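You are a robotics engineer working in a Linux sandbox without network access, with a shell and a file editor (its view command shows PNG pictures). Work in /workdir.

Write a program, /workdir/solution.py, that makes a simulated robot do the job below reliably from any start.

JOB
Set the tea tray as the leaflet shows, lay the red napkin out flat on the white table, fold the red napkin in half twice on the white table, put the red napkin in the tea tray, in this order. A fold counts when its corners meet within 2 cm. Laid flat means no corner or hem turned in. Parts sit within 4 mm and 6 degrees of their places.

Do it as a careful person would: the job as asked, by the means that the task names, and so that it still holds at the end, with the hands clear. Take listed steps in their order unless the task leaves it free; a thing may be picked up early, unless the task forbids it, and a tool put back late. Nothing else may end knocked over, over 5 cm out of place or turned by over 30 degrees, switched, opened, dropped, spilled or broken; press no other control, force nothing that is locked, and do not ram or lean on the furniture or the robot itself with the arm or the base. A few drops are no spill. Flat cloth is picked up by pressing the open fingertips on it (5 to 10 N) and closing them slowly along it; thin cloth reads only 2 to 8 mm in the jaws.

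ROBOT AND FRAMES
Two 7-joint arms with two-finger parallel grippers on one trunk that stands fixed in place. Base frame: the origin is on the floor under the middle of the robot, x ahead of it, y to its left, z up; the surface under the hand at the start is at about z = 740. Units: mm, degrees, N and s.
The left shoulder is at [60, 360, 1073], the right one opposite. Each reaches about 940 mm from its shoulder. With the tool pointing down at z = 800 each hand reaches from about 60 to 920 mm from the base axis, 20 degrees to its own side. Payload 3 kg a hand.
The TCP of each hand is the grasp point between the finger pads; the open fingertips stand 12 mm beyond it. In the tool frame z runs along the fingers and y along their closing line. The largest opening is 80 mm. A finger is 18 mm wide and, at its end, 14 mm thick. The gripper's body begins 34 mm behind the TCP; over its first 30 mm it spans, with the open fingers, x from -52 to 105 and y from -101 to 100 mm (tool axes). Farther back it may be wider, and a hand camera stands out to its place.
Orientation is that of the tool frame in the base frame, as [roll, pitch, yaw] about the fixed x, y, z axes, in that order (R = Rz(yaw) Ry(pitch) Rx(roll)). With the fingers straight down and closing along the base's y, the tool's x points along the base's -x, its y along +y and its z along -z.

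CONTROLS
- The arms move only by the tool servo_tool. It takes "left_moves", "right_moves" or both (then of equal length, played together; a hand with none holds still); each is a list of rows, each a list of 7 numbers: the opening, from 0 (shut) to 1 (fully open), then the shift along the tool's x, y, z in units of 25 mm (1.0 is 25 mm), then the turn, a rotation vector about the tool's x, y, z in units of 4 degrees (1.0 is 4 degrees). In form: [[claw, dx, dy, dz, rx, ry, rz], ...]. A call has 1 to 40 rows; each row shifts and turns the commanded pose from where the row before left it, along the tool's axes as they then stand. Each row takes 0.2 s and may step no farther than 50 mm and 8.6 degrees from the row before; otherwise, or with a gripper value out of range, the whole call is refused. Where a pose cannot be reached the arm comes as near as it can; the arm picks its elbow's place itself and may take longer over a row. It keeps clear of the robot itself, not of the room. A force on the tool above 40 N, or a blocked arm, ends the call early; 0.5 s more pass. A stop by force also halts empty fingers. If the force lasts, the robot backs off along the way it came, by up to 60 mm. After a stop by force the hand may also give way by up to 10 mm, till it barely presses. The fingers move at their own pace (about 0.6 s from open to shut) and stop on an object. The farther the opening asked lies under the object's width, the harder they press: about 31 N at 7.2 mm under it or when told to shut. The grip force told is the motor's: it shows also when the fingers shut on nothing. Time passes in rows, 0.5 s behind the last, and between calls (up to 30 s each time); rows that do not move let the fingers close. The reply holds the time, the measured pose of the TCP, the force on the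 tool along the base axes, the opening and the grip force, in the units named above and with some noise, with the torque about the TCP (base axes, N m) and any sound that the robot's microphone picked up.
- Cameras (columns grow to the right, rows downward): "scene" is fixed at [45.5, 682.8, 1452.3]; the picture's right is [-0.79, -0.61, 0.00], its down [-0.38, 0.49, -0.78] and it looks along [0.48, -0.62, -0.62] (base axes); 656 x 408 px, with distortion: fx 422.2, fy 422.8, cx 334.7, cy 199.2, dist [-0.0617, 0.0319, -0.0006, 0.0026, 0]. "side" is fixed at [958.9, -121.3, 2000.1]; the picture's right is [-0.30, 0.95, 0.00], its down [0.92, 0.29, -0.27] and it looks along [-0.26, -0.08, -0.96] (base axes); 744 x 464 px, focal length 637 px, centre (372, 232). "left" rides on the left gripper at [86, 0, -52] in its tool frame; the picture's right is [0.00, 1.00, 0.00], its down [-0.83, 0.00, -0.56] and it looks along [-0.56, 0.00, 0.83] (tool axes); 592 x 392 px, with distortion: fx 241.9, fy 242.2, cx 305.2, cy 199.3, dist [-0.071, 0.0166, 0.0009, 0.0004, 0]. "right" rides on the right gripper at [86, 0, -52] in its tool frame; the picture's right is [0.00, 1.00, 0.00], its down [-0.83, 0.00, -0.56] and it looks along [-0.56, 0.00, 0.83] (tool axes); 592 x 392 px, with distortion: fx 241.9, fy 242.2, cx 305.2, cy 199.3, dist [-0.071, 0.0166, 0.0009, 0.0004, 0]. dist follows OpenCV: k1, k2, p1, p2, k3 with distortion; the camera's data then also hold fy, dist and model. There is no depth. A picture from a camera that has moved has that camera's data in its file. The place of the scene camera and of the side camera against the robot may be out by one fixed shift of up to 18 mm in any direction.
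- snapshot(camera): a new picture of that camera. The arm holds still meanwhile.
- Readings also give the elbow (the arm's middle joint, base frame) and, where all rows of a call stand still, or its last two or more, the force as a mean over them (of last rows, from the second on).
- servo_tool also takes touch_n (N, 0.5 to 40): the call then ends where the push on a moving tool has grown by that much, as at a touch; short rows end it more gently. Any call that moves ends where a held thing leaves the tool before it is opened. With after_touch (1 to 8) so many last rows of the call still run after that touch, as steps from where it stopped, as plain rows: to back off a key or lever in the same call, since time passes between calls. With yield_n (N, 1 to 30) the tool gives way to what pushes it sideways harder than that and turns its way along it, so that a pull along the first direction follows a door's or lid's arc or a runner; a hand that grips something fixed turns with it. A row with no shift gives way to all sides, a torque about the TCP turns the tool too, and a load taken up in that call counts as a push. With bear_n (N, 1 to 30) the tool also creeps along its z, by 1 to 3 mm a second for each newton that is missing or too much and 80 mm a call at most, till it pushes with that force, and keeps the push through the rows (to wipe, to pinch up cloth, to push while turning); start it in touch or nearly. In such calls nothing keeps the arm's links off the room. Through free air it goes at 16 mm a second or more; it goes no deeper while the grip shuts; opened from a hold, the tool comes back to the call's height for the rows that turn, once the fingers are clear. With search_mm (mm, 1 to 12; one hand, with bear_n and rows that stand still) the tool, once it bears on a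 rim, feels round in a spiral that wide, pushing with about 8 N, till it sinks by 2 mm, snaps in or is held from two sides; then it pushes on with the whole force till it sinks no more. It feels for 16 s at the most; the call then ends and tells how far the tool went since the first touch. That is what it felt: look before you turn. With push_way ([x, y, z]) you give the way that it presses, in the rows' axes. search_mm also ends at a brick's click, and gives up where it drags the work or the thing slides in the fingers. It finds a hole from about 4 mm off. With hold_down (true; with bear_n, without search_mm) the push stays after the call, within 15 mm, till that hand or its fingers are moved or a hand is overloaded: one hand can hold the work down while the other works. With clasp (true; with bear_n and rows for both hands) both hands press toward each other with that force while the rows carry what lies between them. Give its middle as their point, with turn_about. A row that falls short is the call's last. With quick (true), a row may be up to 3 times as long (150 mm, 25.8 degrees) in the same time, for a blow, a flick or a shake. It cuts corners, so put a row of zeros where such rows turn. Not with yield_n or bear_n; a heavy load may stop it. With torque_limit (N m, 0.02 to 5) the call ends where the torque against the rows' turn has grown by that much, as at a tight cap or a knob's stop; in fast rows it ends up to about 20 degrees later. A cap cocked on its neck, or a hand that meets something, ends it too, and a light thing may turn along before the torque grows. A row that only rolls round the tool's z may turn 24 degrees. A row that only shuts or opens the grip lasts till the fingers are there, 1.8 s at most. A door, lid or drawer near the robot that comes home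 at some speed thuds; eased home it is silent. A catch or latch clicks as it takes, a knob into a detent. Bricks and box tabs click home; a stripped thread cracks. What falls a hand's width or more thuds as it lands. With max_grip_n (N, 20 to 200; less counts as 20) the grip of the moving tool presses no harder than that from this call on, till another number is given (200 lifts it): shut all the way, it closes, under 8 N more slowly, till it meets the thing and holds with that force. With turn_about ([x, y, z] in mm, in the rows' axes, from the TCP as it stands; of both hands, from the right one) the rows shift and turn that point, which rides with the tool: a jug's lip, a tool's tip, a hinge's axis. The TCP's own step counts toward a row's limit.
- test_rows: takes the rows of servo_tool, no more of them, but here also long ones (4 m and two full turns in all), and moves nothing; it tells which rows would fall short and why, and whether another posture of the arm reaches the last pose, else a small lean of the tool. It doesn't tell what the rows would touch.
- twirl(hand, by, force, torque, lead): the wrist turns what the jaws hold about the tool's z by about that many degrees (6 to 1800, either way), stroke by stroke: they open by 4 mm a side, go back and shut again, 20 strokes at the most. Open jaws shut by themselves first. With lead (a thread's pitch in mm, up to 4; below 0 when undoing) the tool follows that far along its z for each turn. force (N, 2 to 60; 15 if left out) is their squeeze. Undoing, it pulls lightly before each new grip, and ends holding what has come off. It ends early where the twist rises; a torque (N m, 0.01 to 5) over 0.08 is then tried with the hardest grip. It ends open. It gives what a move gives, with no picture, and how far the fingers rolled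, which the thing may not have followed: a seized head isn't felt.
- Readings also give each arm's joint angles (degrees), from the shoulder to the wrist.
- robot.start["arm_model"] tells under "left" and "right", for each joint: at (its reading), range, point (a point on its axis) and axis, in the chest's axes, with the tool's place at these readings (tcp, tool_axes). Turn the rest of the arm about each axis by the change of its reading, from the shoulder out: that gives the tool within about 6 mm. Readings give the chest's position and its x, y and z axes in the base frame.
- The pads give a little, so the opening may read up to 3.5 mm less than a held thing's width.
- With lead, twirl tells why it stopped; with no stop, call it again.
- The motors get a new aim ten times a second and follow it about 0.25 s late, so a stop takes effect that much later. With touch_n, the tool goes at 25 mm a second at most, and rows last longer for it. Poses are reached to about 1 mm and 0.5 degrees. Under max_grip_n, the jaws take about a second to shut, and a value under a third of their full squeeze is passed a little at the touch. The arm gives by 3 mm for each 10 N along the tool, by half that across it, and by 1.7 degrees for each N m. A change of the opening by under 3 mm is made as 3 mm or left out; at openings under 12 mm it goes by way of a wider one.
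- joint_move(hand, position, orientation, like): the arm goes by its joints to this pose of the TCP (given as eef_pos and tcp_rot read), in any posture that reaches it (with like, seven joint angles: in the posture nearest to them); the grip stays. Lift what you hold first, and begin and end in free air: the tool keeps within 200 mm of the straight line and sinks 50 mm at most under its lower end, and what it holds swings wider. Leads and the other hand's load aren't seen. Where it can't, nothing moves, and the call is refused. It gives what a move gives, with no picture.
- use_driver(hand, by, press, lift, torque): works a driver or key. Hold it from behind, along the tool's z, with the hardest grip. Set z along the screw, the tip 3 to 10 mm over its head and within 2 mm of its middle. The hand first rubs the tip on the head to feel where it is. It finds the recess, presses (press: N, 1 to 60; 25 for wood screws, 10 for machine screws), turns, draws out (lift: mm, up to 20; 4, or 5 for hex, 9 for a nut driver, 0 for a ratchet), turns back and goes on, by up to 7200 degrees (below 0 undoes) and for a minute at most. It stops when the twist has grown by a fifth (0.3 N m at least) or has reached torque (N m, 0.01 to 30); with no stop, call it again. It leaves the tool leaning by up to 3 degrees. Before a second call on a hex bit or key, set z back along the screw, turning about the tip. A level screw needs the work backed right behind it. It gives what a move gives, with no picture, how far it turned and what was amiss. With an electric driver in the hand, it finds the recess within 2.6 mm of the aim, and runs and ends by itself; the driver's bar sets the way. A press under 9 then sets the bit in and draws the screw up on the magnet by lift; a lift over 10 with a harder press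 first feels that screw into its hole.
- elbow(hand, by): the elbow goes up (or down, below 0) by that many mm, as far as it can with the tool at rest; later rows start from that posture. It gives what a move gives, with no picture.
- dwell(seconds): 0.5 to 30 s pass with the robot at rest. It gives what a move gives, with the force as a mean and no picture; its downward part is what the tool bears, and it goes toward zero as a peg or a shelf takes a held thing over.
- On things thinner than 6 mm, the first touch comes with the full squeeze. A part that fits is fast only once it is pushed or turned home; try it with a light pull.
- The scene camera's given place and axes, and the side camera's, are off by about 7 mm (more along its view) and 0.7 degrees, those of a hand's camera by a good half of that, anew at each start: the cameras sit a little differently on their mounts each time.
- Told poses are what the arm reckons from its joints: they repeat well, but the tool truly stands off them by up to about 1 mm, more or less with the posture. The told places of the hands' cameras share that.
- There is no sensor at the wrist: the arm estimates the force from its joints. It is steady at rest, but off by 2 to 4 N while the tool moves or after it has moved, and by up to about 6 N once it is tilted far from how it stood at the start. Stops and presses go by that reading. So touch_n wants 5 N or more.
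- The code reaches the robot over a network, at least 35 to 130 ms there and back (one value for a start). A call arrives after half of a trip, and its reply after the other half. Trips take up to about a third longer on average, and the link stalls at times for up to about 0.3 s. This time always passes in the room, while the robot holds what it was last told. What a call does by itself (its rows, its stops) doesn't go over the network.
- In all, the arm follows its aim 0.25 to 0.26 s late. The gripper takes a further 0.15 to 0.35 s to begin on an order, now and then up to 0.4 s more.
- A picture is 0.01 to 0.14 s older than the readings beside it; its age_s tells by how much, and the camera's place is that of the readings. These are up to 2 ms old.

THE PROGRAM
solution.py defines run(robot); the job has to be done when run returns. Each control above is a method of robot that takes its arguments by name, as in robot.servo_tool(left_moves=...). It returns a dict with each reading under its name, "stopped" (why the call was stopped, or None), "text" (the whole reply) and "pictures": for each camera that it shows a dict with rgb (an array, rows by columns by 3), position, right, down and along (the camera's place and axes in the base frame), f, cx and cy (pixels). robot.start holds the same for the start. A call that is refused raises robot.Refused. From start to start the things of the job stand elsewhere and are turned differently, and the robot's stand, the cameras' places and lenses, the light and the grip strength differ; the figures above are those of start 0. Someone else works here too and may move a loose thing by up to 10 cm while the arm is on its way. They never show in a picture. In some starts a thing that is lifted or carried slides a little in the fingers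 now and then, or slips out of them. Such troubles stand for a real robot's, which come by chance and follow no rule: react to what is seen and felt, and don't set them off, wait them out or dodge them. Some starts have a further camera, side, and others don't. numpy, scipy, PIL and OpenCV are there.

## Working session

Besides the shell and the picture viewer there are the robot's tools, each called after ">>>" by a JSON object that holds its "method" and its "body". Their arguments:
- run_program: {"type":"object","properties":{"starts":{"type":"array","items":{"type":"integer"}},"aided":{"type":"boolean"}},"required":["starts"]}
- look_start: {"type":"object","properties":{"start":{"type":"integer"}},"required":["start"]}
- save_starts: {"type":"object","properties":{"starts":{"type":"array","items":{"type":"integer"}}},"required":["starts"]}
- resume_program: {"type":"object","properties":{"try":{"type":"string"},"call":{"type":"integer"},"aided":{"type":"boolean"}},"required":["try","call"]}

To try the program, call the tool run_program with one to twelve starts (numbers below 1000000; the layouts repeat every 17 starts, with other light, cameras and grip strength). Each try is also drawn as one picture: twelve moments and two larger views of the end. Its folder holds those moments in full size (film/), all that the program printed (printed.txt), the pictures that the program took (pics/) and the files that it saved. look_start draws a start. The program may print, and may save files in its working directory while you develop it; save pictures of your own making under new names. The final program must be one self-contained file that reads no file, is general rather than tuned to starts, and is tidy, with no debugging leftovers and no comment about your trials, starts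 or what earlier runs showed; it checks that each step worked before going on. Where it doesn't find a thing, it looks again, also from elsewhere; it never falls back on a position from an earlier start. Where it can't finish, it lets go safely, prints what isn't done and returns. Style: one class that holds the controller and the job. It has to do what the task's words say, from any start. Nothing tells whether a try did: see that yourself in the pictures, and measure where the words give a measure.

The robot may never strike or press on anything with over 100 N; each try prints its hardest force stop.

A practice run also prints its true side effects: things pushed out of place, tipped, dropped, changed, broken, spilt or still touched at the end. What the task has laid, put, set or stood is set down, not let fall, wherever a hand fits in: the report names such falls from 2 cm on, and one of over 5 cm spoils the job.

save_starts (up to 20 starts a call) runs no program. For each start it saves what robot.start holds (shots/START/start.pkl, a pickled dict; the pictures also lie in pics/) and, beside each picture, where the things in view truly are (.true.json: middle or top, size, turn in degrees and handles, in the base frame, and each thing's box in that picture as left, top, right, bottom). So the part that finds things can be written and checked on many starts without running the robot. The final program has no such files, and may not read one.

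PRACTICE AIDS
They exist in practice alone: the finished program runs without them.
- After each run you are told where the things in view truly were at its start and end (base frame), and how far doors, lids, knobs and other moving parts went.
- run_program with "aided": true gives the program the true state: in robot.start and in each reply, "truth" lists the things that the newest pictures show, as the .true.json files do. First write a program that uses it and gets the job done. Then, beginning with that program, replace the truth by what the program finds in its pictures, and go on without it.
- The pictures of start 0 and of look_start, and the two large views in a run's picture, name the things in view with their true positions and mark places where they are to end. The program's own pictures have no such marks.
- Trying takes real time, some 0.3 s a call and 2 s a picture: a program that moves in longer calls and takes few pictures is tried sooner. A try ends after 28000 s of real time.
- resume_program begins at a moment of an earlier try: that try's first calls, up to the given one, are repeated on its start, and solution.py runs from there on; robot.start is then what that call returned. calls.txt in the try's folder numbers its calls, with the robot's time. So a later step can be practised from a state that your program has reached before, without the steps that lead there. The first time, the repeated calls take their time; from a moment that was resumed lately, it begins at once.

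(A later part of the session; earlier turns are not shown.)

```bash
cd /workdir; cat src/a_head.py src/b_core.py
```

```text
"""Sets the tea tray, lays the napkin flat, folds it twice and puts it in the tray."""
import cv2
import numpy as np
from scipy.ndimage import gaussian_filter1d, map_coordinates
from scipy.optimize import least_squares
from scipy.spatial.transform import Rotation

HANDS = ("left", "right")
SHOULDER = {"left": np.array([60.0, 360.0]), "right": np.array([60.0, -360.0])}
SHOULDER_HEIGHT = 1073.0
ELBOW_UP = [0.0, 0.0, 0.0, 120.0, 0.0, 60.0, 0.0]
TABLE = 740.0
TOUCH = TABLE + 12.5            # height of the TCP when the fingertips touch the table
TABLE_BOX = (200, 1000, -800, 600)
FINGER_ROW = 255                # the fingers show below this row of a hand camera's picture
TRAY_HALF = np.array([133.8, 183.6])
TRAY_RIM = TABLE + 20
TRAY_FLOOR = TABLE + 7
NAPKIN = 310.0
RING_ROW = -129.0               # place of the three rings along the tray
NEAREST_FOLD = 520.0            # least x of the napkin's middle at which the elbows leave room to fold it
# The way of the fingertip that raises an overhanging hem: ahead of the table's edge, above the table.
SCOOP = [(-10, -23), (-8, -18), (-7, -8), (-5, -2), (-2, 4), (2, 9), (6, 16)]
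BODY_BOX = [(-52, -101, -200), (105, 100, -34)]     # the gripper's body in the tool frame

# profile: (radius, height) from the foot up. tint: the mix of red, green and blue that marks the part.
# grip: height of the TCP over the foot. width: what the jaws hold. tilt: of the hand that holds it.
# ring: its place across the tray. Heights of its foot over the table: seat (in its place), entry (as it
# is brought in) and lift (as it is carried: low, yet clear of the tray's rim if it slides in the jaws).
PARTS = {
    "tea glass": dict(profile=[(25, 0), (28.7, 88)], tint=(-1, 1, 0),
                      grip=68, width=56.5, tilt=0, ring=86.5, seat=7, entry=38, lift=38),
    "tea infuser": dict(profile=[(20, 0), (23, 60), (28, 60.1), (28, 72)], tint=(-0.5, 0, 0),
                        grip=72, width=56.3, tilt=0, ring=86.5, seat=35, entry=112, lift=32),
    "sugar pot": dict(profile=[(26, 0), (28.5, 8), (28.5, 55)], tint=(-1, 0, 1),
                      grip=44, width=57, tilt=-8, ring=0, seat=7, entry=46, lift=46),
    "sugar pot lid": dict(profile=[(23.5, 0), (23.5, 6), (29, 6.1), (29, 9), (7, 15), (8.3, 31.5)],
                          tint=(-1, 0, 1), grip=26, width=16.2, tilt=0, ring=0, seat=56, entry=78, lift=38),
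    "milk jug": dict(profile=[(25, 0), (28.5, 22), (21.5, 53), (25.3, 69)], tint=(0, 1, -1),
                     grip=54, width=46.7, tilt=0, ring=-86.5, seat=7, entry=38, lift=38),
}


def turn(axis, degrees):
    """Rotation matrix about a base axis (by name) or about a vector."""
    vector = np.eye(3)["xyz".index(axis)] if isinstance(axis, str) else unit(axis)
    return Rotation.from_rotvec(vector * np.radians(degrees)).as_matrix()


def tool(yaw=0.0, tilt=0.0):
    """Fingers down; at yaw 0 they close along y. A positive tilt raises the camera."""
    return turn("z", yaw) @ np.diag([-1.0, 1.0, -1.0]) @ turn("y", tilt)


def at(xy, z):
    return np.array([xy[0], xy[1], z], float)


def unit(vector):
    return np.asarray(vector, float) / (np.linalg.norm(vector, axis=-1, keepdims=True) + 1e-12)


def heading(vector):
    return np.degrees(np.arctan2(vector[1], vector[0]))


def axes(degrees):
    """The x and y axes, as rows, of a frame turned in the table's plane."""
    return turn("z", degrees)[:2, :2].T


def wrap(degrees, period, middle=0.0):
    return (degrees - middle + period / 2) % period - period / 2 + middle


class TeaJob:
    """The controller (motion and cameras) and the job that is built on it."""

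    def __init__(self, robot):
        self.robot = robot
        self.state = robot.start
        self.claw = {hand: 1.0 for hand in HANDS}
        self.mount = {hand: np.zeros(6) for hand in HANDS}
        self.white = {}
        self.tray = None
        self.near_edge = self.left_edge = self.wall = None
        self.feet = {}
        self.off_ring = {}
        self.done = []
        self.held = None
        self.napkin = None

    # ---------------------------------------------------------------- motion

    def position(self, hand):
        return np.array(self.state[hand + "_eef_pos"], float)

    def orientation(self, hand):
        return Rotation.from_euler("xyz", self.state[hand + "_tcp_rot"], degrees=True).as_matrix()

    def opening(self, hand):
        return self.state[hand + "_opening"]

    def grips(self, hand):
        return self.state[hand + "_finger_force"] > 4 and self.opening(hand) > 0.8

    def legs(self, hand, way):
        """Pairs of (position, orientation, claw) along a way; None keeps a value."""
        before = (self.position(hand), self.orientation(hand), self.claw[hand])
        for point in way:
            after = tuple(old if new is None else new for old, new in zip(before, point))
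            yield before, after
            before = after

    def rows(self, hand, way, counts):
        rows = []
        for ((p0, r0, c0), (p1, r1, c1)), count in zip(self.legs(hand, way), counts):
            spin = Rotation.from_matrix(r0.T @ r1).as_rotvec() / count
            for i in range(count):
                frame = r0 @ Rotation.from_rotvec(spin * i).as_matrix()
                rows.append([float(np.clip(c0 + (c1 - c0) * (i + 1) / count, 0, 1)),
                             *(frame.T @ (p1 - p0) / count / 25).tolist(),
                             *(np.degrees(spin) / 4).tolist()])
        return rows

    def move(self, ways, step=40.0, least=1, rest=2, **options):
        """Lead the hands along their ways together; True if no call was stopped."""
        counts = np.max([[max(np.linalg.norm(b[0] - a[0]) / step,
                              np.degrees(Rotation.from_matrix(a[1].T @ b[1]).magnitude()) / 8)
                          for a, b in self.legs(hand, way)] for hand, way in ways.items()], axis=0)
        counts = np.maximum(np.ceil(counts), least).astype(int)
        rows = {hand: self.rows(hand, way, counts) for hand, way in ways.items()}
        for own in rows.values():
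            own += [[own[-1][0]] + [0.0] * 6] * rest
        for first in range(0, counts.sum() + rest, 40):
            part = {hand: own[first:first + 40] for hand, own in rows.items()}
            self.state = self.robot.servo_tool(
                **{hand + "_moves": own for hand, own in part.items()}, **options)
            self.claw.update({hand: own[-1][0] for hand, own in part.items()})
            if self.state["stopped"]:
                return False
        return True

    def go(self, hand, *way, **options):
        return self.move({hand: way}, **options)

    def in_reach(self, hand, way):
        """Whether a hand could follow a way from where it is."""
        reply = self.robot.test_rows(**{hand + "_moves": self.rows(hand, way, [2] * len(way))})
        return "every row is in reach" in reply["text"]

    def reached(self, hand, position, orientation):
        off = Rotation.from_matrix(self.orientation(hand).T @ orientation).magnitude()
        return np.linalg.norm(self.position(hand) - position) < 6 and np.degrees(off) < 4

    def strain(self, hand, position, orientation):
        """By how much a pose puts the wrist too near its shoulder or too far from it."""
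        wrist = (position - at(SHOULDER[hand], SHOULDER_HEIGHT)) @ orientation - [0, 0, 207]
        span = np.hypot(np.linalg.norm(wrist[:2]) - 88, wrist[2])
        return max(0.0, 215 - span, span - 695)

    def swing(self, hand, position, orientation):
        """Go by the joints to a high pose, with the elbow up."""
        try:
            self.state = self.robot.joint_move(
                hand=hand, position=position.tolist(), like=ELBOW_UP,
                orientation=Rotation.from_matrix(orientation).as_euler("xyz", degrees=True).tolist())
        except self.robot.Refused:
            pass

    def fly(self, hand, position, orientation, claw=None, clear=TABLE + 90, step=45.0):
        """Go up to a clear height, across and down; True if the hand got there."""
        for attempt in range(2):
            here = self.position(hand)
            top = max(clear, min(here[2], position[2]))
            way = [(at(here, top), None, None)] if here[2] < top - 5 else []
            way.append((at(position, max(top, position[2])), orientation, claw))
            if position[2] < top:
                way.append((position, None, None))
            if not self.go(hand, *way, step=step) or self.reached(hand, position, orientation):
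                break
            if attempt == 0:
                self.go(hand, (at(self.position(hand), TABLE + 230), None, None))
                self.swing(hand, at(position, max(position[2], TABLE + 230)), orientation)
        return self.reached(hand, position, orientation)

    def park(self, hand):
        """Lift a hand and take it aside, with its elbow up."""
        place = np.array([400.0, SHOULDER[hand][1] * (1.8 if hand == "left" else 1.25), TABLE + 330])
        if self.reached(hand, place, tool()):
            return
        self.go(hand, (at(self.position(hand), max(self.position(hand)[2], TABLE + 230)), None, None),
                (None, None, 1.0), rest=0)
        self.swing(hand, place, tool())
        if not self.reached(hand, place, tool()):
            self.fly(hand, place, tool())

    # --------------------------------------------------------------- cameras

    def look(self, hand):
        return self.view(hand, self.robot.snapshot(camera=hand)["pictures"][hand])

    def view(self, hand, picture):
        """A picture of a hand's camera, scaled so that the table is white, with its geometry."""
        u, _, vt = np.linalg.svd(np.array([picture[k] for k in ("right", "down", "along")], float))
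        view = {"hand": hand, "place": np.array(picture["position"], float), "axes": u @ vt,
                "focal": np.array([picture["f"], picture.get("fy", picture["f"])]),
                "centre": np.array([picture["cx"], picture["cy"]]),
                "dist": np.array(picture.get("dist", [0.0] * 5), float),
                "opening": self.opening(hand), "rgb": np.asarray(picture["rgb"], np.float32)}
        if hand not in self.white:
            pixels = self.plan(view, view["rgb"], TABLE_BOX, TABLE, 8.0)
            pixels = pixels[np.isfinite(pixels[..., 0])]
            level = pixels.min(axis=1)
            self.white[hand] = np.median(pixels[level >= np.percentile(level, 85)], axis=0)
        view["rgb"] = view["rgb"] / self.white[hand]
        logs = np.log(cv2.GaussianBlur(view["rgb"], (0, 0), 0.8) + 0.02)
        view["warm"] = logs[..., 0] - logs[..., 1]
        view["yellow"] = logs[..., 1] - logs[..., 2]
        return view

    def camera(self, view, mount=None):
        """Place and axes of a view's camera with the correction of its mount."""
        mount = self.mount[view["hand"]] if mount is None else mount
        return (view["place"] + mount[:3] @ view["axes"],
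                Rotation.from_rotvec(np.radians(mount[3:])).as_matrix() @ view["axes"])

    def project(self, view, points, mount=None):
        place, frame = self.camera(view, mount)
        local = (points - place) @ frame.T
        depth = np.maximum(local[..., 2], 1e-3)
        x, y = local[..., 0] / depth, local[..., 1] / depth
        k1, k2, p1, p2 = view["dist"][:4]
        r2 = np.minimum(x * x + y * y, 4.0)
        gain = 1 + k1 * r2 + k2 * r2 * r2
        bent = np.stack([x * gain + 2 * p1 * x * y + p2 * (r2 + 2 * x * x),
                         y * gain + 2 * p2 * x * y + p1 * (r2 + 2 * y * y)], axis=-1)
        return bent * view["focal"] + view["centre"]

    def in_sight(self, view, uv):
        """Which pixels lie in the picture and are not hidden by the hand's own fingers."""
        aside = np.abs(uv[..., 0] - view["centre"][0])
        fingers = (uv[..., 1] > FINGER_ROW) & (aside > view["opening"] - 10)
        return np.all((uv > 4) & (uv < np.array(view["rgb"].shape[1::-1]) - 5), axis=-1) & ~fingers

    def sample(self, view, image, points):
        """An image's values at a grid of points in space; NaN where they are out of sight."""
        uv = self.project(view, points).astype(np.float32)
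        values = cv2.remap(np.asarray(image, np.float32), uv, None, cv2.INTER_LINEAR)
        values[~self.in_sight(view, uv)] = np.nan
        return values

    def plan(self, view, image, box, z, grain):
        """An image laid out on the plane at height z: rows along x, columns along y."""
        x, y = np.meshgrid(np.arange(box[0], box[1], grain), np.arange(box[2], box[3], grain),
                           indexing="ij")
        return self.sample(view, image, np.stack([x, y, np.full_like(x, z)], axis=-1))
```

```bash
cd /workdir; cat src/c_tray.py src/d_parts.py
```

```text
    def edges(self, view, tint, points, outward, reach):
        """Near each point of an outline, where a tint falls off most sharply toward the outside.

        Gives the pixels, the directions across and the sharpness, which is 0 out of sight.
        """
        uv = self.project(view, points)
        along = unit(self.project(view, points + np.cross([0, 0, 1], outward)) - uv)
        across = along[:, ::-1] * [-1, 1]
        steps = np.arange(-reach - 3, reach + 3.01, 0.25)
        spots = (uv[:, None] + steps[:, None] * across[:, None]).astype(np.float32)
        image = view["rgb"] @ np.float32(tint)
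        values = sum(cv2.remap(image, spots + np.float32(k * along[:, None]), None, cv2.INTER_LINEAR)
                     for k in (-1, 0, 1)) / 3
        fall = -4 * gaussian_filter1d(values, 3, axis=1, order=1)
        rows, best = np.arange(len(uv)), 12 + fall[:, 12:-12].argmax(axis=1)
        before, peak, after = (fall[rows, best + k] for k in (-1, 0, 1))
        offset = steps[best] + np.clip((before - after) / (before - 2 * peak + after - 1e-9) / 8, -0.2, 0.2)
        found = self.in_sight(view, uv) & (peak >= before) & (peak >= after)
        return uv + offset[:, None] * across, across, peak * found

    # ------------------------------------------------ the tray and the table

    def on_tray(self, offset):
        return self.tray[:2] + np.asarray(offset, float) @ axes(self.tray[2])

    def spot_tray(self, view):
        """Rough place and turn of the tray: a wooden oblong with a rim of something else, or None."""
        wood = (view["warm"] > 0.12) & (view["yellow"] > 0.8 * view["warm"] - 0.03) & (view["yellow"] < 0.9)
        seen = np.nan_to_num(self.plan(view, wood * 2.0 - 1, TABLE_BOX, TRAY_RIM, 4.0))
        cells = np.stack(np.meshgrid(*[np.arange(-260, 261, 4.0)] * 2, indexing="ij"), axis=-1)
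        best, place = 0.9, None
        for yaw in range(-30, 31, 3):
            out = (np.abs(cells @ axes(yaw).T) - TRAY_HALF).max(axis=-1)
            inner, border = (out < 0) & (out > -40), (out > 0) & (out < 24)
            score = cv2.filter2D(seen, -1, np.float32(inner / inner.sum() - border / border.sum()),
                                 borderType=cv2.BORDER_CONSTANT)
            if score.max() > best:
                cell = np.array(np.unravel_index(score.argmax(), score.shape))
                best, place = score.max(), np.append(cell * 4.0 + TABLE_BOX[::2], yaw)
        return place

    def tray_rim(self, tray):
        """Points on the outside of the tray's rim, and the outward direction at each."""
        points, outward = [], []
        for k, sign in ((0, 1), (0, -1), (1, 1), (1, -1)):
            for shift in np.arange(18 - TRAY_HALF[1 - k], TRAY_HALF[1 - k] - 17, 8.0):
                points.append(np.roll([sign * TRAY_HALF[k], shift], k))
                outward.append(np.roll([sign, 0.0], k))
        points, outward = np.array(points) @ axes(tray[2]) + tray[:2], np.array(outward) @ axes(tray[2])
        return np.insert(points, 2, TRAY_RIM, axis=1), np.insert(outward, 2, 0, axis=1)

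    def fit_tray(self, views, move_tray=True, move_camera=False):
        """Fit the tray's place, the camera's mount, or both, to the rim; True if the rim fits."""
        hand = views[0]["hand"]
        start = np.concatenate([self.tray, self.mount[hand]])
        play = np.concatenate([np.full(3, 100 if move_tray else 1e-3),
                               np.repeat([3, 0.4], 3) if move_camera else np.full(6, 1e-3)])
        fit = start
        for reach in (14, 6, 3, 2):
            points, outward = self.tray_rim(fit[:3])
            found = []
            for view in views:
                pixels, across, sharpness = self.edges(view, (1, 0, -1), points, outward, reach)
                inside = np.sum((view["place"] - points) * outward, axis=1) < 0
                found.append((view, pixels, across, (sharpness > 0.025) & inside))

            def misses(values):
                rim = self.tray_rim(values[:3])[0]
                return np.concatenate([
                    np.sum((self.project(view, rim, values[3:]) - pixels) * across, axis=1)[good]
                    for view, pixels, across, good in found] + [0.3 * (values - start) / play])

            fit = least_squares(misses, fit, loss="cauchy", f_scale=reach / 6).x
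            self.mount[hand] = fit[3:]
        if np.sum(np.abs(misses(fit)[:-9]) < 0.7) < 40 * len(views):
            self.mount[hand] = start[3:]
            return False
        self.tray = fit[:3]
        return True

    def table_edge(self, view, inside, way):
        """Coordinate of the table's edge that lies from the point inside along an axis, or None."""
        way = np.array(way, float)
        aside = np.linspace(-150, 150, 31)[:, None] * np.abs(way[::-1])
        steps = np.arange(0, 400, 0.5)
        points = np.insert(inside + aside[:, None] + steps[:, None] * way, 2, TABLE, axis=2)
        light = self.sample(view, view["rgb"].min(axis=2), points)
        drop = np.median(np.nan_to_num(-gaussian_filter1d(light, 3, axis=1, order=1)), axis=0)
        return (inside + way * steps[drop.argmax()]) @ np.abs(way) if drop.max() > 0.008 else None

    def look_from(self, hand, offset, height, yaw, tilt):
        """A picture from a place over the tray."""
        self.fly(hand, at(self.on_tray(offset), TABLE + height), tool(yaw, tilt), 1.0, clear=TABLE + 150)
        return self.look(hand)

    def follow_tray(self, view):
        """Take the tray's place from a view if it has moved; False if the tray does not show."""
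        before = self.tray
        if before is None or not self.fit_tray([view]):
            self.tray = self.spot_tray(view)
            if self.tray is None or not self.fit_tray([view]):
                self.tray = before
                return False
        if before is not None and np.all(np.abs(self.tray - before) < [1.5, 1.5, 0.5]):
            self.tray = before
        return True

    def find_tray(self):
        """Look over the table from high up until the tray shows."""
        for x, y, yaw in ((560, -200, 0), (620, -320, 0), (480, -100, 0), (600, 0, -20), (500, -400, 20)):
            self.fly("right", np.array([x, y, TABLE + 360]), tool(yaw, 22), 1.0, clear=TABLE + 200)
            if self.follow_tray(self.look("right")):
                return
        raise RuntimeError("the tray cannot be found")

    def calibrate(self, hand, poses):
        """Set a hand's camera true on the tray's rim; gives the views that were taken for it."""
        for attempt in range(3):
            views = [self.look_from(hand, *pose) for pose in poses]
            if self.fit_tray(views, move_tray=hand == "right", move_camera=True):
                return views
            self.park(hand)
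            self.find_tray()
            self.park("right")
        raise RuntimeError("the tray's rim does not show clearly")

    def find_edge(self, hand, view, offset, way):
        """The table's edge, from a place beside the tray outward; looks closer if it does not show."""
        for step in range(4):
            edge = self.table_edge(view, self.on_tray(offset), way)
            if edge is not None:
                return edge
            view = self.look_from(hand, np.array(offset) + np.array(way) * 60 * step, 280, 0, 20)
        raise RuntimeError("the table's edge cannot be found")

    def survey(self):
        """Find the tray, the table's edges and the parts."""
        self.park("left")
        self.find_tray()
        views = self.calibrate("right", [((-20, -100), 170, -60, 15), ((-10, -70), 180, 0, 25),
                                         ((-10, -60), 180, 90, 20), ((-130, -140), 240, 0, 20),
                                         ((-130, 120), 240, 0, 20)])
        self.wall = self.find_edge("right", views[3], (0, -230), (0, -1))
        self.near_edge = self.find_edge("right", views[4], (-160, 120), (-1, 0))
        self.note_parts(views[3:])

    # ------------------------------------------------------ seeing the parts

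    def silhouette(self, view, name, foot):
        """Points on the outline of an upright part, from its foot, and the outward direction at each."""
        radii, heights = np.array(PARTS[name]["profile"], float).T
        levels = np.union1d(heights, np.arange(0, heights[-1], 4.0))
        radii = np.interp(levels, heights, radii)
        angles = np.radians(np.arange(0, 360, 4.0))
        outward = np.tile(np.stack([np.cos(angles), np.sin(angles), 0 * angles], axis=1), (len(levels), 1))
        points = outward * np.repeat(radii, len(angles))[:, None]
        points[:, 2] = np.repeat(levels, len(angles))
        rays = self.camera(view)[0] - foot - points
        slopes = rays[:, :2] / rays[:, 2:]
        passing = points[:, None, :2] + slopes[:, None] * (levels - points[:, 2:])[..., None]
        free = (np.linalg.norm(passing, axis=2) - radii).min(axis=1) > -0.1
        points, outward = points[free], outward[free]
        apart = np.unique(np.round(self.project(view, points + foot) / 2), axis=0, return_index=True)[1]
        return points[apart], outward[apart]

    def likeness(self, view, name):
        """How well each pixel matches a part's colour: 1 fully, 0 not, -1 like a rival part."""
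        warm, yellow = view["warm"], view["yellow"]
        blue = np.clip((-warm - yellow - 0.1) / 0.2, 0, 1)
        ochre = np.clip((yellow - 1.8 * warm) / 0.1, 0, 1) * (warm > 0.06) * (yellow > 0.2)
        if name == "tea glass":
            return np.clip((yellow - warm - 0.05) / 0.12, 0, 1) * (warm < 0.08) * (yellow > 0)
        if name == "tea infuser":
            grey = (np.abs(warm) < 0.15) & (np.abs(yellow - 0.1) < 0.25)
            light = view["rgb"].mean(axis=2)
            return np.clip((0.6 - light) / 0.35, 0, 1) * grey - np.maximum(blue, ochre) * (light > 0.2)
        return ochre if name == "milk jug" else blue

    def ground(self, point):
        """Height of the surface at a place, or None off the table's open part."""
        local = axes(self.tray[2]) @ (point[:2] - self.tray[:2])
        if point[0] < self.near_edge or local[0] > TRAY_HALF[0] + 10 or point[1] < self.wall:
            return None
        return TRAY_FLOOR if np.all(np.abs(local) < TRAY_HALF) else TABLE

    def spot_part(self, view, name, around, reach):
        """Scores and feet of the places within reach at which the part's colour fills its outline best."""
        colour, (top_radius, height) = np.float32(self.likeness(view, name)), PARTS[name]["profile"][-1]
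        for other, foot in self.feet.items():
            if other != name and (foot - view["place"]) @ view["axes"][2] > 80:
                outline = self.project(view, foot + self.silhouette(view, other, foot)[0])
                cv2.fillConvexPoly(colour, cv2.convexHull(np.int32(outline.round())), 0.0)
        shifts = np.stack(np.meshgrid(*[np.arange(-18, 19, 3.0)] * 2, [0.0]), axis=-1).reshape(-1, 1, 3)
        span = np.arange(-39 * (reach // 39), reach + 1, 39.0)
        spots = []
        for place in np.stack(np.meshgrid(around[0] + span, around[1] + span), axis=-1).reshape(-1, 2):
            if self.ground(place) is None:
                continue
            cell = at(place, self.ground(place))
            if np.sum(self.sample(view, colour, cell + 2 * shifts + [0, 0, height / 2]) > 0.5) < 3:
                continue
            points, outward = self.silhouette(view, name, cell)
            wall, beside, mouth = (
                self.sample(view, colour, cell + shifts + offsets)
                for offsets in (points - 1.7 * outward, points + 3.5 * outward,
                                outward * top_radius * 0.6 + [0, 0, height]))
            wall, mouth = np.nan_to_num(wall).mean(axis=1), np.nan_to_num(mouth, nan=0.3).mean(axis=1)
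            score = wall - 0.6 * mouth if name in ("sugar pot", "milk jug") else (wall + mouth) / 2
            score = score - np.nan_to_num(beside, nan=0.2).clip(0, 1).mean(axis=1)
            spots.append((score.max(), cell + shifts[score.argmax(), 0]))
        return sorted(spots, key=lambda spot: -spot[0])[:3]

    def fit_part(self, view, name, foot):
        """Fit an upright part's outline to the picture; gives its foot and the share that fits."""
        fit = np.append(foot[:2], 0.0)
        for reach in (6, 3, 2):
            points, outward = self.silhouette(view, name, at(fit, foot[2]))
            pixels, across, sharpness = self.edges(
                view, PARTS[name]["tint"], at(fit, foot[2]) + points, outward, reach)
            weight = np.clip(sharpness / 0.03, 0, 1)

            def misses(values):
                uv = self.project(view, at(values, foot[2]) + points + values[2] * outward)
                return np.append(np.sum((uv - pixels) * across, axis=1) * weight, 1.5 * values[2])

            fit = least_squares(misses, fit, loss="cauchy", f_scale=reach / 4).x
        fitting = (np.abs(misses(fit)[:-1]) < weight) & (weight > 0.3)
        shown = self.in_sight(view, pixels).sum()
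        return at(fit, foot[2]), fitting.sum() / max(shown, 0.7 * len(points))

    def find_part(self, views, name, around, reach):
        """The foot of a part that stands upright within reach of a place, or None."""
        best, found = 0.15, None
        last_seen = [(0.5, self.feet[name])] if name in self.feet else []
        for view in views:
            for score, foot in self.spot_part(view, name, around, reach) + last_seen:
                if score > best:
                    foot, share = self.fit_part(view, name, foot)
                    if share > 0.3 and score * share > best:
                        best, found = score * share, foot
        return found
```

```bash
cd /workdir; cat src/d_set.py src/e_flat.py
```

```text
    def note_parts(self, views, near_only=False):
        """Note where the loose parts stand in these views; gives the names of those that show."""
        shown = []
        for name in ("milk jug", "sugar pot", "sugar pot lid", "tea glass", "tea infuser"):
            if name not in self.done and (name in self.feet or not near_only):
                around, reach = (self.feet[name], 160) if near_only else (self.tray, 520)
                foot = self.find_part(views, name, around, reach)
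                if foot is not None:
                    self.feet[name] = foot
                    shown.append(name)
        return shown

    def search_part(self, name):
        """Look over the table from several places until a part shows."""
        self.feet.pop(name, None)
        for offset in ((-130, -140), (-130, 120), (-190, -260), (-190, 0), (-130, 260), (0, -130), (0, 100)):
            view = self.look_from("right", offset, 240, 0, 20)
            self.follow_tray(view)
            if name in self.note_parts([view]):
                return
        raise RuntimeError(f"the {name} cannot be found standing")

    # ------------------------------------------------------ setting the tray

    def seat(self, name):
        """Where a part's foot belongs: in its ring, or on the part that already stands there."""
        ring = PARTS[name]["ring"]
        return at(self.on_tray([ring, RING_ROW]) + self.off_ring.get(ring, 0.0), TABLE + PARTS[name]["seat"])

    def clearance(self, name, position, orientation):
        """Least distance from the open right hand to the wall, the tray's rim and the other parts."""
        angles = np.radians(np.arange(0, 360, 20))
        circle = np.stack([np.cos(angles), np.sin(angles), 0 * angles], axis=1)
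        points = [[position[0] + x, self.wall, position[2] + 60] for x in range(-150, 151, 15)]
        points += list(self.tray_rim(self.tray)[0] - [0, 0, 3])
        for other, foot in self.feet.items():
            if other != name:
                for radius, height in PARTS[other]["profile"]:
                    points += list(foot + circle * radius + [0, 0, height])
        local = ((np.array(points) - position) @ orientation)[:, None]
        half = min(PARTS[name]["width"] + 30, 80) / 2 + 20
        boxes = np.array([BODY_BOX, [(-11, -half, -34), (11, half, 12)]], float)
        outside = np.maximum(boxes[:, 0] - local, local - boxes[:, 1])
        return (np.linalg.norm(outside.clip(0), axis=2) + outside.max(axis=2).clip(max=0)).min()

    def grip_angles(self, name, failed):
        """The yaw and tilt at which the hand reaches a part and has room, away from yaws that failed."""
        usual, position = PARTS[name]["tilt"], self.feet[name] + [0, 0, PARTS[name]["grip"]]

        def worth(angles):
            pose = tool(*angles)
            strain = max(self.strain("right", position + [0, 0, up], pose) for up in (0, 60))
            return (min(self.clearance(name, position, pose), 14) - strain / 2
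                    - 12 * sum(abs(wrap(angles[0] - yaw, 180)) < 25 for yaw in failed)
                    - abs(angles[0]) / 20 - (angles[1] != usual) * (6 + angles[1] / 5))

        return max(((yaw, tilt) for yaw in range(-120, 121, 15) for tilt in (usual, 14, 25)), key=worth)

    def hover(self, name, failed):
        """Bring the open hand over a part, looking and following until it stands right below."""
        part = PARTS[name]
        for attempt in range(7):
            if name not in self.feet:
                self.search_part(name)
            foot, angles = self.feet[name], self.grip_angles(name, failed)
            self.fly("right", foot + [0, 0, max(part["profile"][-1][1] + 45, 105)], tool(*angles),
                     min(1.0, (part["width"] + 30) / 80), clear=TABLE + 150)
            if name not in self.note_parts([self.look("right")], near_only=True):
                del self.feet[name]
                failed = failed + [angles[0]]
            elif np.linalg.norm(self.feet[name] - foot) < 12:
                return angles
        raise RuntimeError(f"the {name} does not show clearly")

    def holds(self, name):
        return self.grips("right") and abs(self.opening("right") - PARTS[name]["width"] + 1) < 6

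    def release(self, name):
        """Open the right hand and lift it clear of the parts."""
        self.held = None
        self.go("right", (None, None, min(1.0, (PARTS[name]["width"] + 24) / 80)), (None, None, None),
                (at(self.position("right"), TABLE + 160), None, None), least=[2, 2, 4], step=30)

    def take(self, name, pose):
        """Grip the part that stands below the hand; True if the jaws hold it."""
        grip = self.feet[name] + [0, 0, PARTS[name]["grip"] + 9 * max(pose[2, 0], 0)]
        above = self.feet[name] + [0, 0, PARTS[name]["profile"][-1][1] + 20]
        if (self.go("right", (at(grip, self.position("right")[2]), None, None), (above, pose, None), rest=0)
                and self.go("right", (grip, pose, None), step=5, touch_n=8)
                and self.reached("right", grip, pose)):
            self.go("right", (None, None, 0.0), rest=1)
            self.held = name
            if name == "tea infuser":       # top-heavy: jaws that snap shut as it slips would knock it over
                self.go("right", (None, None, (self.opening("right") - 3.5) / 80), rest=2)
        return self.held is not None and self.holds(name)

    def way_round(self, name, start, goal):
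        """A place to pass on the way so that a part carried low keeps off the others, or None."""
        others = np.array([foot[:2] for other, foot in self.feet.items() if other != name]).reshape(-1, 2)
        at_ends = np.linalg.norm(others - np.array([start, goal])[:, None], axis=2).min(axis=0)
        room = np.minimum(80, at_ends - 1)
        share = np.linspace(0, 1, 40)[:, None]
        places = [(start + goal) / 2] + [self.on_tray((x, y)) for x in range(-200, 61, 20)
                                         for y in range(-320, 301, 20)]
        for via in sorted(places, key=lambda p: np.linalg.norm(p - start) + np.linalg.norm(p - goal)):
            path = np.concatenate([start + share * (via - start), via + share * (goal - via)])
            if np.all(np.linalg.norm(path[:, None] - others, axis=2) > room):
                return via
        return None

    def carry(self, name, goal, pose):
        """Carry the held part low over the table to a place; True if it is still in the hand."""
        start, height = self.position("right")[:2], TABLE + PARTS[name]["lift"] + PARTS[name]["grip"]
        via = self.way_round(name, start, goal)
        if via is None:
            via, height = (start + goal) / 2, height + 80
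        self.go("right", (at(start, height), None, None), step=12, rest=0)
        if self.holds(name):
            self.go("right", (at(via, height), pose, None), (at(goal, height), None, None), step=18)
        return self.holds(name)

    def lower(self, name, foot):
        """Lower the held part until it rests; gives how far it stays above the foot's height."""
        rest = foot + [0, 0, PARTS[name]["grip"]]
        self.go("right", (rest - [0, 0, 4], None, None), step=4, touch_n=6)
        self.feet[name] = foot
        return self.position("right")[2] - rest[2]

    def ease_in(self, name):
        """Lower the held part at its place, feeling round if it stops high; gives how high it stays."""
        for shift in ((0, 0), (2.5, 0), (-2.5, 0), (0, 2.5), (0, -2.5), (0, 0)):
            foot, here = self.seat(name) + at(shift, 0), self.position("right")
            level = foot[2] + PARTS[name]["grip"] + 11
            if here[2] < level:
                self.go("right", (at(here, level), None, None), (at(foot, level), None, None), step=5)
            high = self.lower(name, foot)
            if not 4.5 < high < 12:
                break
        return high

    def put_in(self, name):
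        """Bring the held part in from the side and lower it; gives how high it stays, or None."""
        part = PARTS[name]
        pose, entry = tool(self.tray[2], part["tilt"]), TABLE + part["entry"] + part["grip"]
        beside = self.on_tray([part["ring"] - 20, RING_ROW + 95])
        if not self.carry(name, beside, pose):
            return None
        self.follow_tray(self.look("right"))
        way = [(at(beside, entry), None, None), (at(self.seat(name), entry), pose, None)]
        if self.go("right", *way, step=15) and self.holds(name):
            high = self.ease_in(name)
            if -3 < high < 12:
                return high
        self.go("right", (at(self.position("right"), entry), None, None), way[0], step=15)
        return None

    def set_aside(self, name, tilt):
        """Stand the held part on a free place of the tray, where it can be gripped anew."""
        others = [foot for other, foot in self.feet.items() if other != name]
        places = [at(self.on_tray((x, y)), TRAY_FLOOR) for y in (20, 70, 120) for x in (-30, 30, -80)]
        place = max(places, key=lambda p: min([150] + [np.linalg.norm(foot - p) for foot in others]))
        if self.carry(name, place[:2], tool(0, tilt)):
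            self.lower(name, place)

    def settle(self, name, high):
        """Whether a part that was put in is seen to sit; one that is askew is set down anew."""
        for attempt in range(4):
            view = self.look("right")
            self.follow_tray(view)
            foot, share = self.fit_part(view, name, self.seat(name))
            if share < 0.3:
                break
            if high <= 4.5 and np.linalg.norm(foot - self.seat(name)) < 3.5:
                self.off_ring.setdefault(PARTS[name]["ring"], (foot - self.seat(name))[:2])
                return True
            if attempt < 3:
                self.feet[name] = foot
                if self.take(name, tool(self.tray[2], PARTS[name]["tilt"])):
                    high = self.ease_in(name)
                self.release(name)
        return False

    def set_part(self, name):
        """Take a part to its place, again and again until it is seen to sit there."""
        failed = []
        for attempt in range(7):
            yaw, tilt = self.hover(name, failed)
            taken = self.take(name, tool(yaw, tilt))
            failed = [] if taken else failed + [yaw]
            high = self.put_in(name) if taken and tilt == PARTS[name]["tilt"] else None
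            if high is None and self.held and self.holds(name):
                self.set_aside(name, tilt)
            self.release(name)
            if high is not None and self.settle(name, high):
                self.done.append(name)
                return
        raise RuntimeError(f"the {name} does not sit in its place")

    # ----------------------------------------------------- seeing the napkin

    def red_outline(self, view, around, z=TABLE + 1, reach=420.0):
        """Outline of the largest red patch on the plane at z, and whether all of it shows."""
        box = (around[0] - reach, around[0] + reach, around[1] - reach, around[1] + reach)
        score = self.plan(view, view["warm"] - 0.8 * view["yellow"], box, z, 1.5)
        red = cv2.morphologyEx((score > 0.27).astype(np.uint8), cv2.MORPH_OPEN, np.ones((3, 3)))
        patches = cv2.findContours(red, cv2.RETR_EXTERNAL, cv2.CHAIN_APPROX_NONE)[0]
        patch = max(patches, key=cv2.contourArea, default=None)
        if patch is None or cv2.contourArea(patch) < 800:
            return None, False
        cells = patch[:, 0, ::-1]
        unseen = cv2.dilate(np.isnan(score).astype(np.uint8), np.ones((5, 5)), borderValue=1)
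        return cells * 1.5 + [box[0], box[2]], not unseen[cells[:, 0], cells[:, 1]].any()

    def shape(self, outline):
        """The rectangle that hugs an outline best, and how far the outline falls back from it."""
        def gaps(yaw):
            local = outline @ axes(yaw).T
            return np.minimum(local - local.min(axis=0), local.max(axis=0) - local).min(axis=1)

        yaw = max(np.arange(-45, 45, 0.5), key=lambda a: np.exp(-gaps(a) / 5).sum())
        local = outline @ axes(yaw).T
        low, high = local.min(axis=0), local.max(axis=0)
        box = np.array([low, [low[0], high[1]], high, [high[0], low[1]]]) @ axes(yaw)
        outward = np.array([[-1, -1], [-1, 1], [1, 1], [1, -1]])
        return {"outline": outline, "yaw": yaw, "centre": box.mean(axis=0), "size": high - low,
                "gaps": gaps(yaw), "corners": outline[np.argmax(local @ outward.T, axis=0)]}

    def see_napkin(self, hand, around, yaw=0.0):
        """Look at the napkin from above, from other places too until all of it shows."""
        for attempt in range(5):
            self.fly(hand, at(around - 25 * axes(yaw)[0], TABLE + 335 + 25 * attempt), tool(yaw, 10), 1.0)
            outline, whole = self.red_outline(self.look(hand), around)
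            if whole:
                return self.shape(outline)
            if outline is None:
                around = around + [(-120, 0), (120, -200), (0, 400), (0, -200), (0, 0)][attempt]
            else:
                around = (outline.min(axis=0) + outline.max(axis=0)) / 2
        raise RuntimeError("the napkin cannot be found")

    # ------------------------------------------------------- laying it flat

    def work_spot(self):
        """Middle of the free part of the table beside the tray."""
        return np.array([self.near_edge + NAPKIN / 2 + 52,
                         (self.tray[1] + TRAY_HALF[1] + self.left_edge) / 2])

    def slide(self, hand, start, goal, spin):
        """Rest the open fingertips on the napkin and slide it over the table."""
        self.fly(hand, at(start, TOUCH + 25), tool(-spin / 2), 0.8)
        self.go(hand, (at(start, TOUCH + 4), None, None), rest=0)
        count = int(max(3, np.linalg.norm(goal - start) / 12, abs(spin) / 4))
        self.go(hand, (None, None, None), (at(goal, self.position(hand)[2]), tool(spin / 2), None),
                least=[5, count], rest=1, bear_n=5)
        self.go(hand, (at(self.position(hand), TOUCH + 50), None, None), rest=0)

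    def turned_in(self, napkin, round_number):
        """The place on the outline where the cloth is turned in most and the way out, or None."""
        outline, gaps = napkin["outline"], gaussian_filter1d(napkin["gaps"], 6, mode="wrap")
        lack = NAPKIN - napkin["size"]
        if gaps.max() > max(20, lack.max() / 2):
            i = int(gaps.argmax())
            along = unit(outline[(i + 20) % len(outline)] - outline[i - 20])
            out = np.array([along[1], -along[0]])
            return outline[i], out * np.sign(out @ (outline[i] - napkin["centre"]))
        if lack.max() < 20:
            return None
        k = int(lack.argmax())
        out = axes(napkin["yaw"])[k] * (1 if round_number // 3 % 2 else -1)
        aside = np.array([out[1], -out[0]]) * (round_number % 3 - 1) * 100
        aim = napkin["centre"] + out * napkin["size"][k] / 2 + aside
        return outline[np.linalg.norm(outline - aim, axis=1).argmin()], out

    def brush(self, spot, out):
        """Roll a fold outward with the fingertips just above the table."""
        far = np.linalg.norm(spot - SHOULDER["left"]) > 740
        yaw = wrap(heading(out), 180, -20)
        pose = tool(yaw, -12 * np.sign(axes(yaw)[0] @ (spot - SHOULDER["left"])) if far else 0)
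        height = TOUCH + (5.5 if far else 4.0)
        start, end = spot - out * 45, spot + out * 20
        self.fly("left", at(start, height + 25), pose, 0.4)
        self.go("left", (at(start, height), None, None), (at(end, height), None, None),
                (at(end + out * 8, height + 40), None, None), step=12, rest=0)

    def lay_flat(self, napkin):
        """Brush out whatever is turned in until the napkin is a full square on the work spot."""
        home = self.work_spot()
        for round_number in range(40):
            fold = self.turned_in(napkin, round_number)
            goal = home - (fold[1] * 20 if fold else 0)
            off = np.linalg.norm(napkin["centre"] - goal)
            if off > (45 if fold else 15) or abs(napkin["yaw"]) > (12 if fold else 4):
                self.slide("left", napkin["centre"], goal, -napkin["yaw"])
            elif fold:
                self.brush(*fold)
            else:
                self.pat("left", napkin, napkin["corners"], TABLE + 1)
                return napkin
            napkin = self.see_napkin("left", home)
        raise RuntimeError("the napkin does not lie flat")
```

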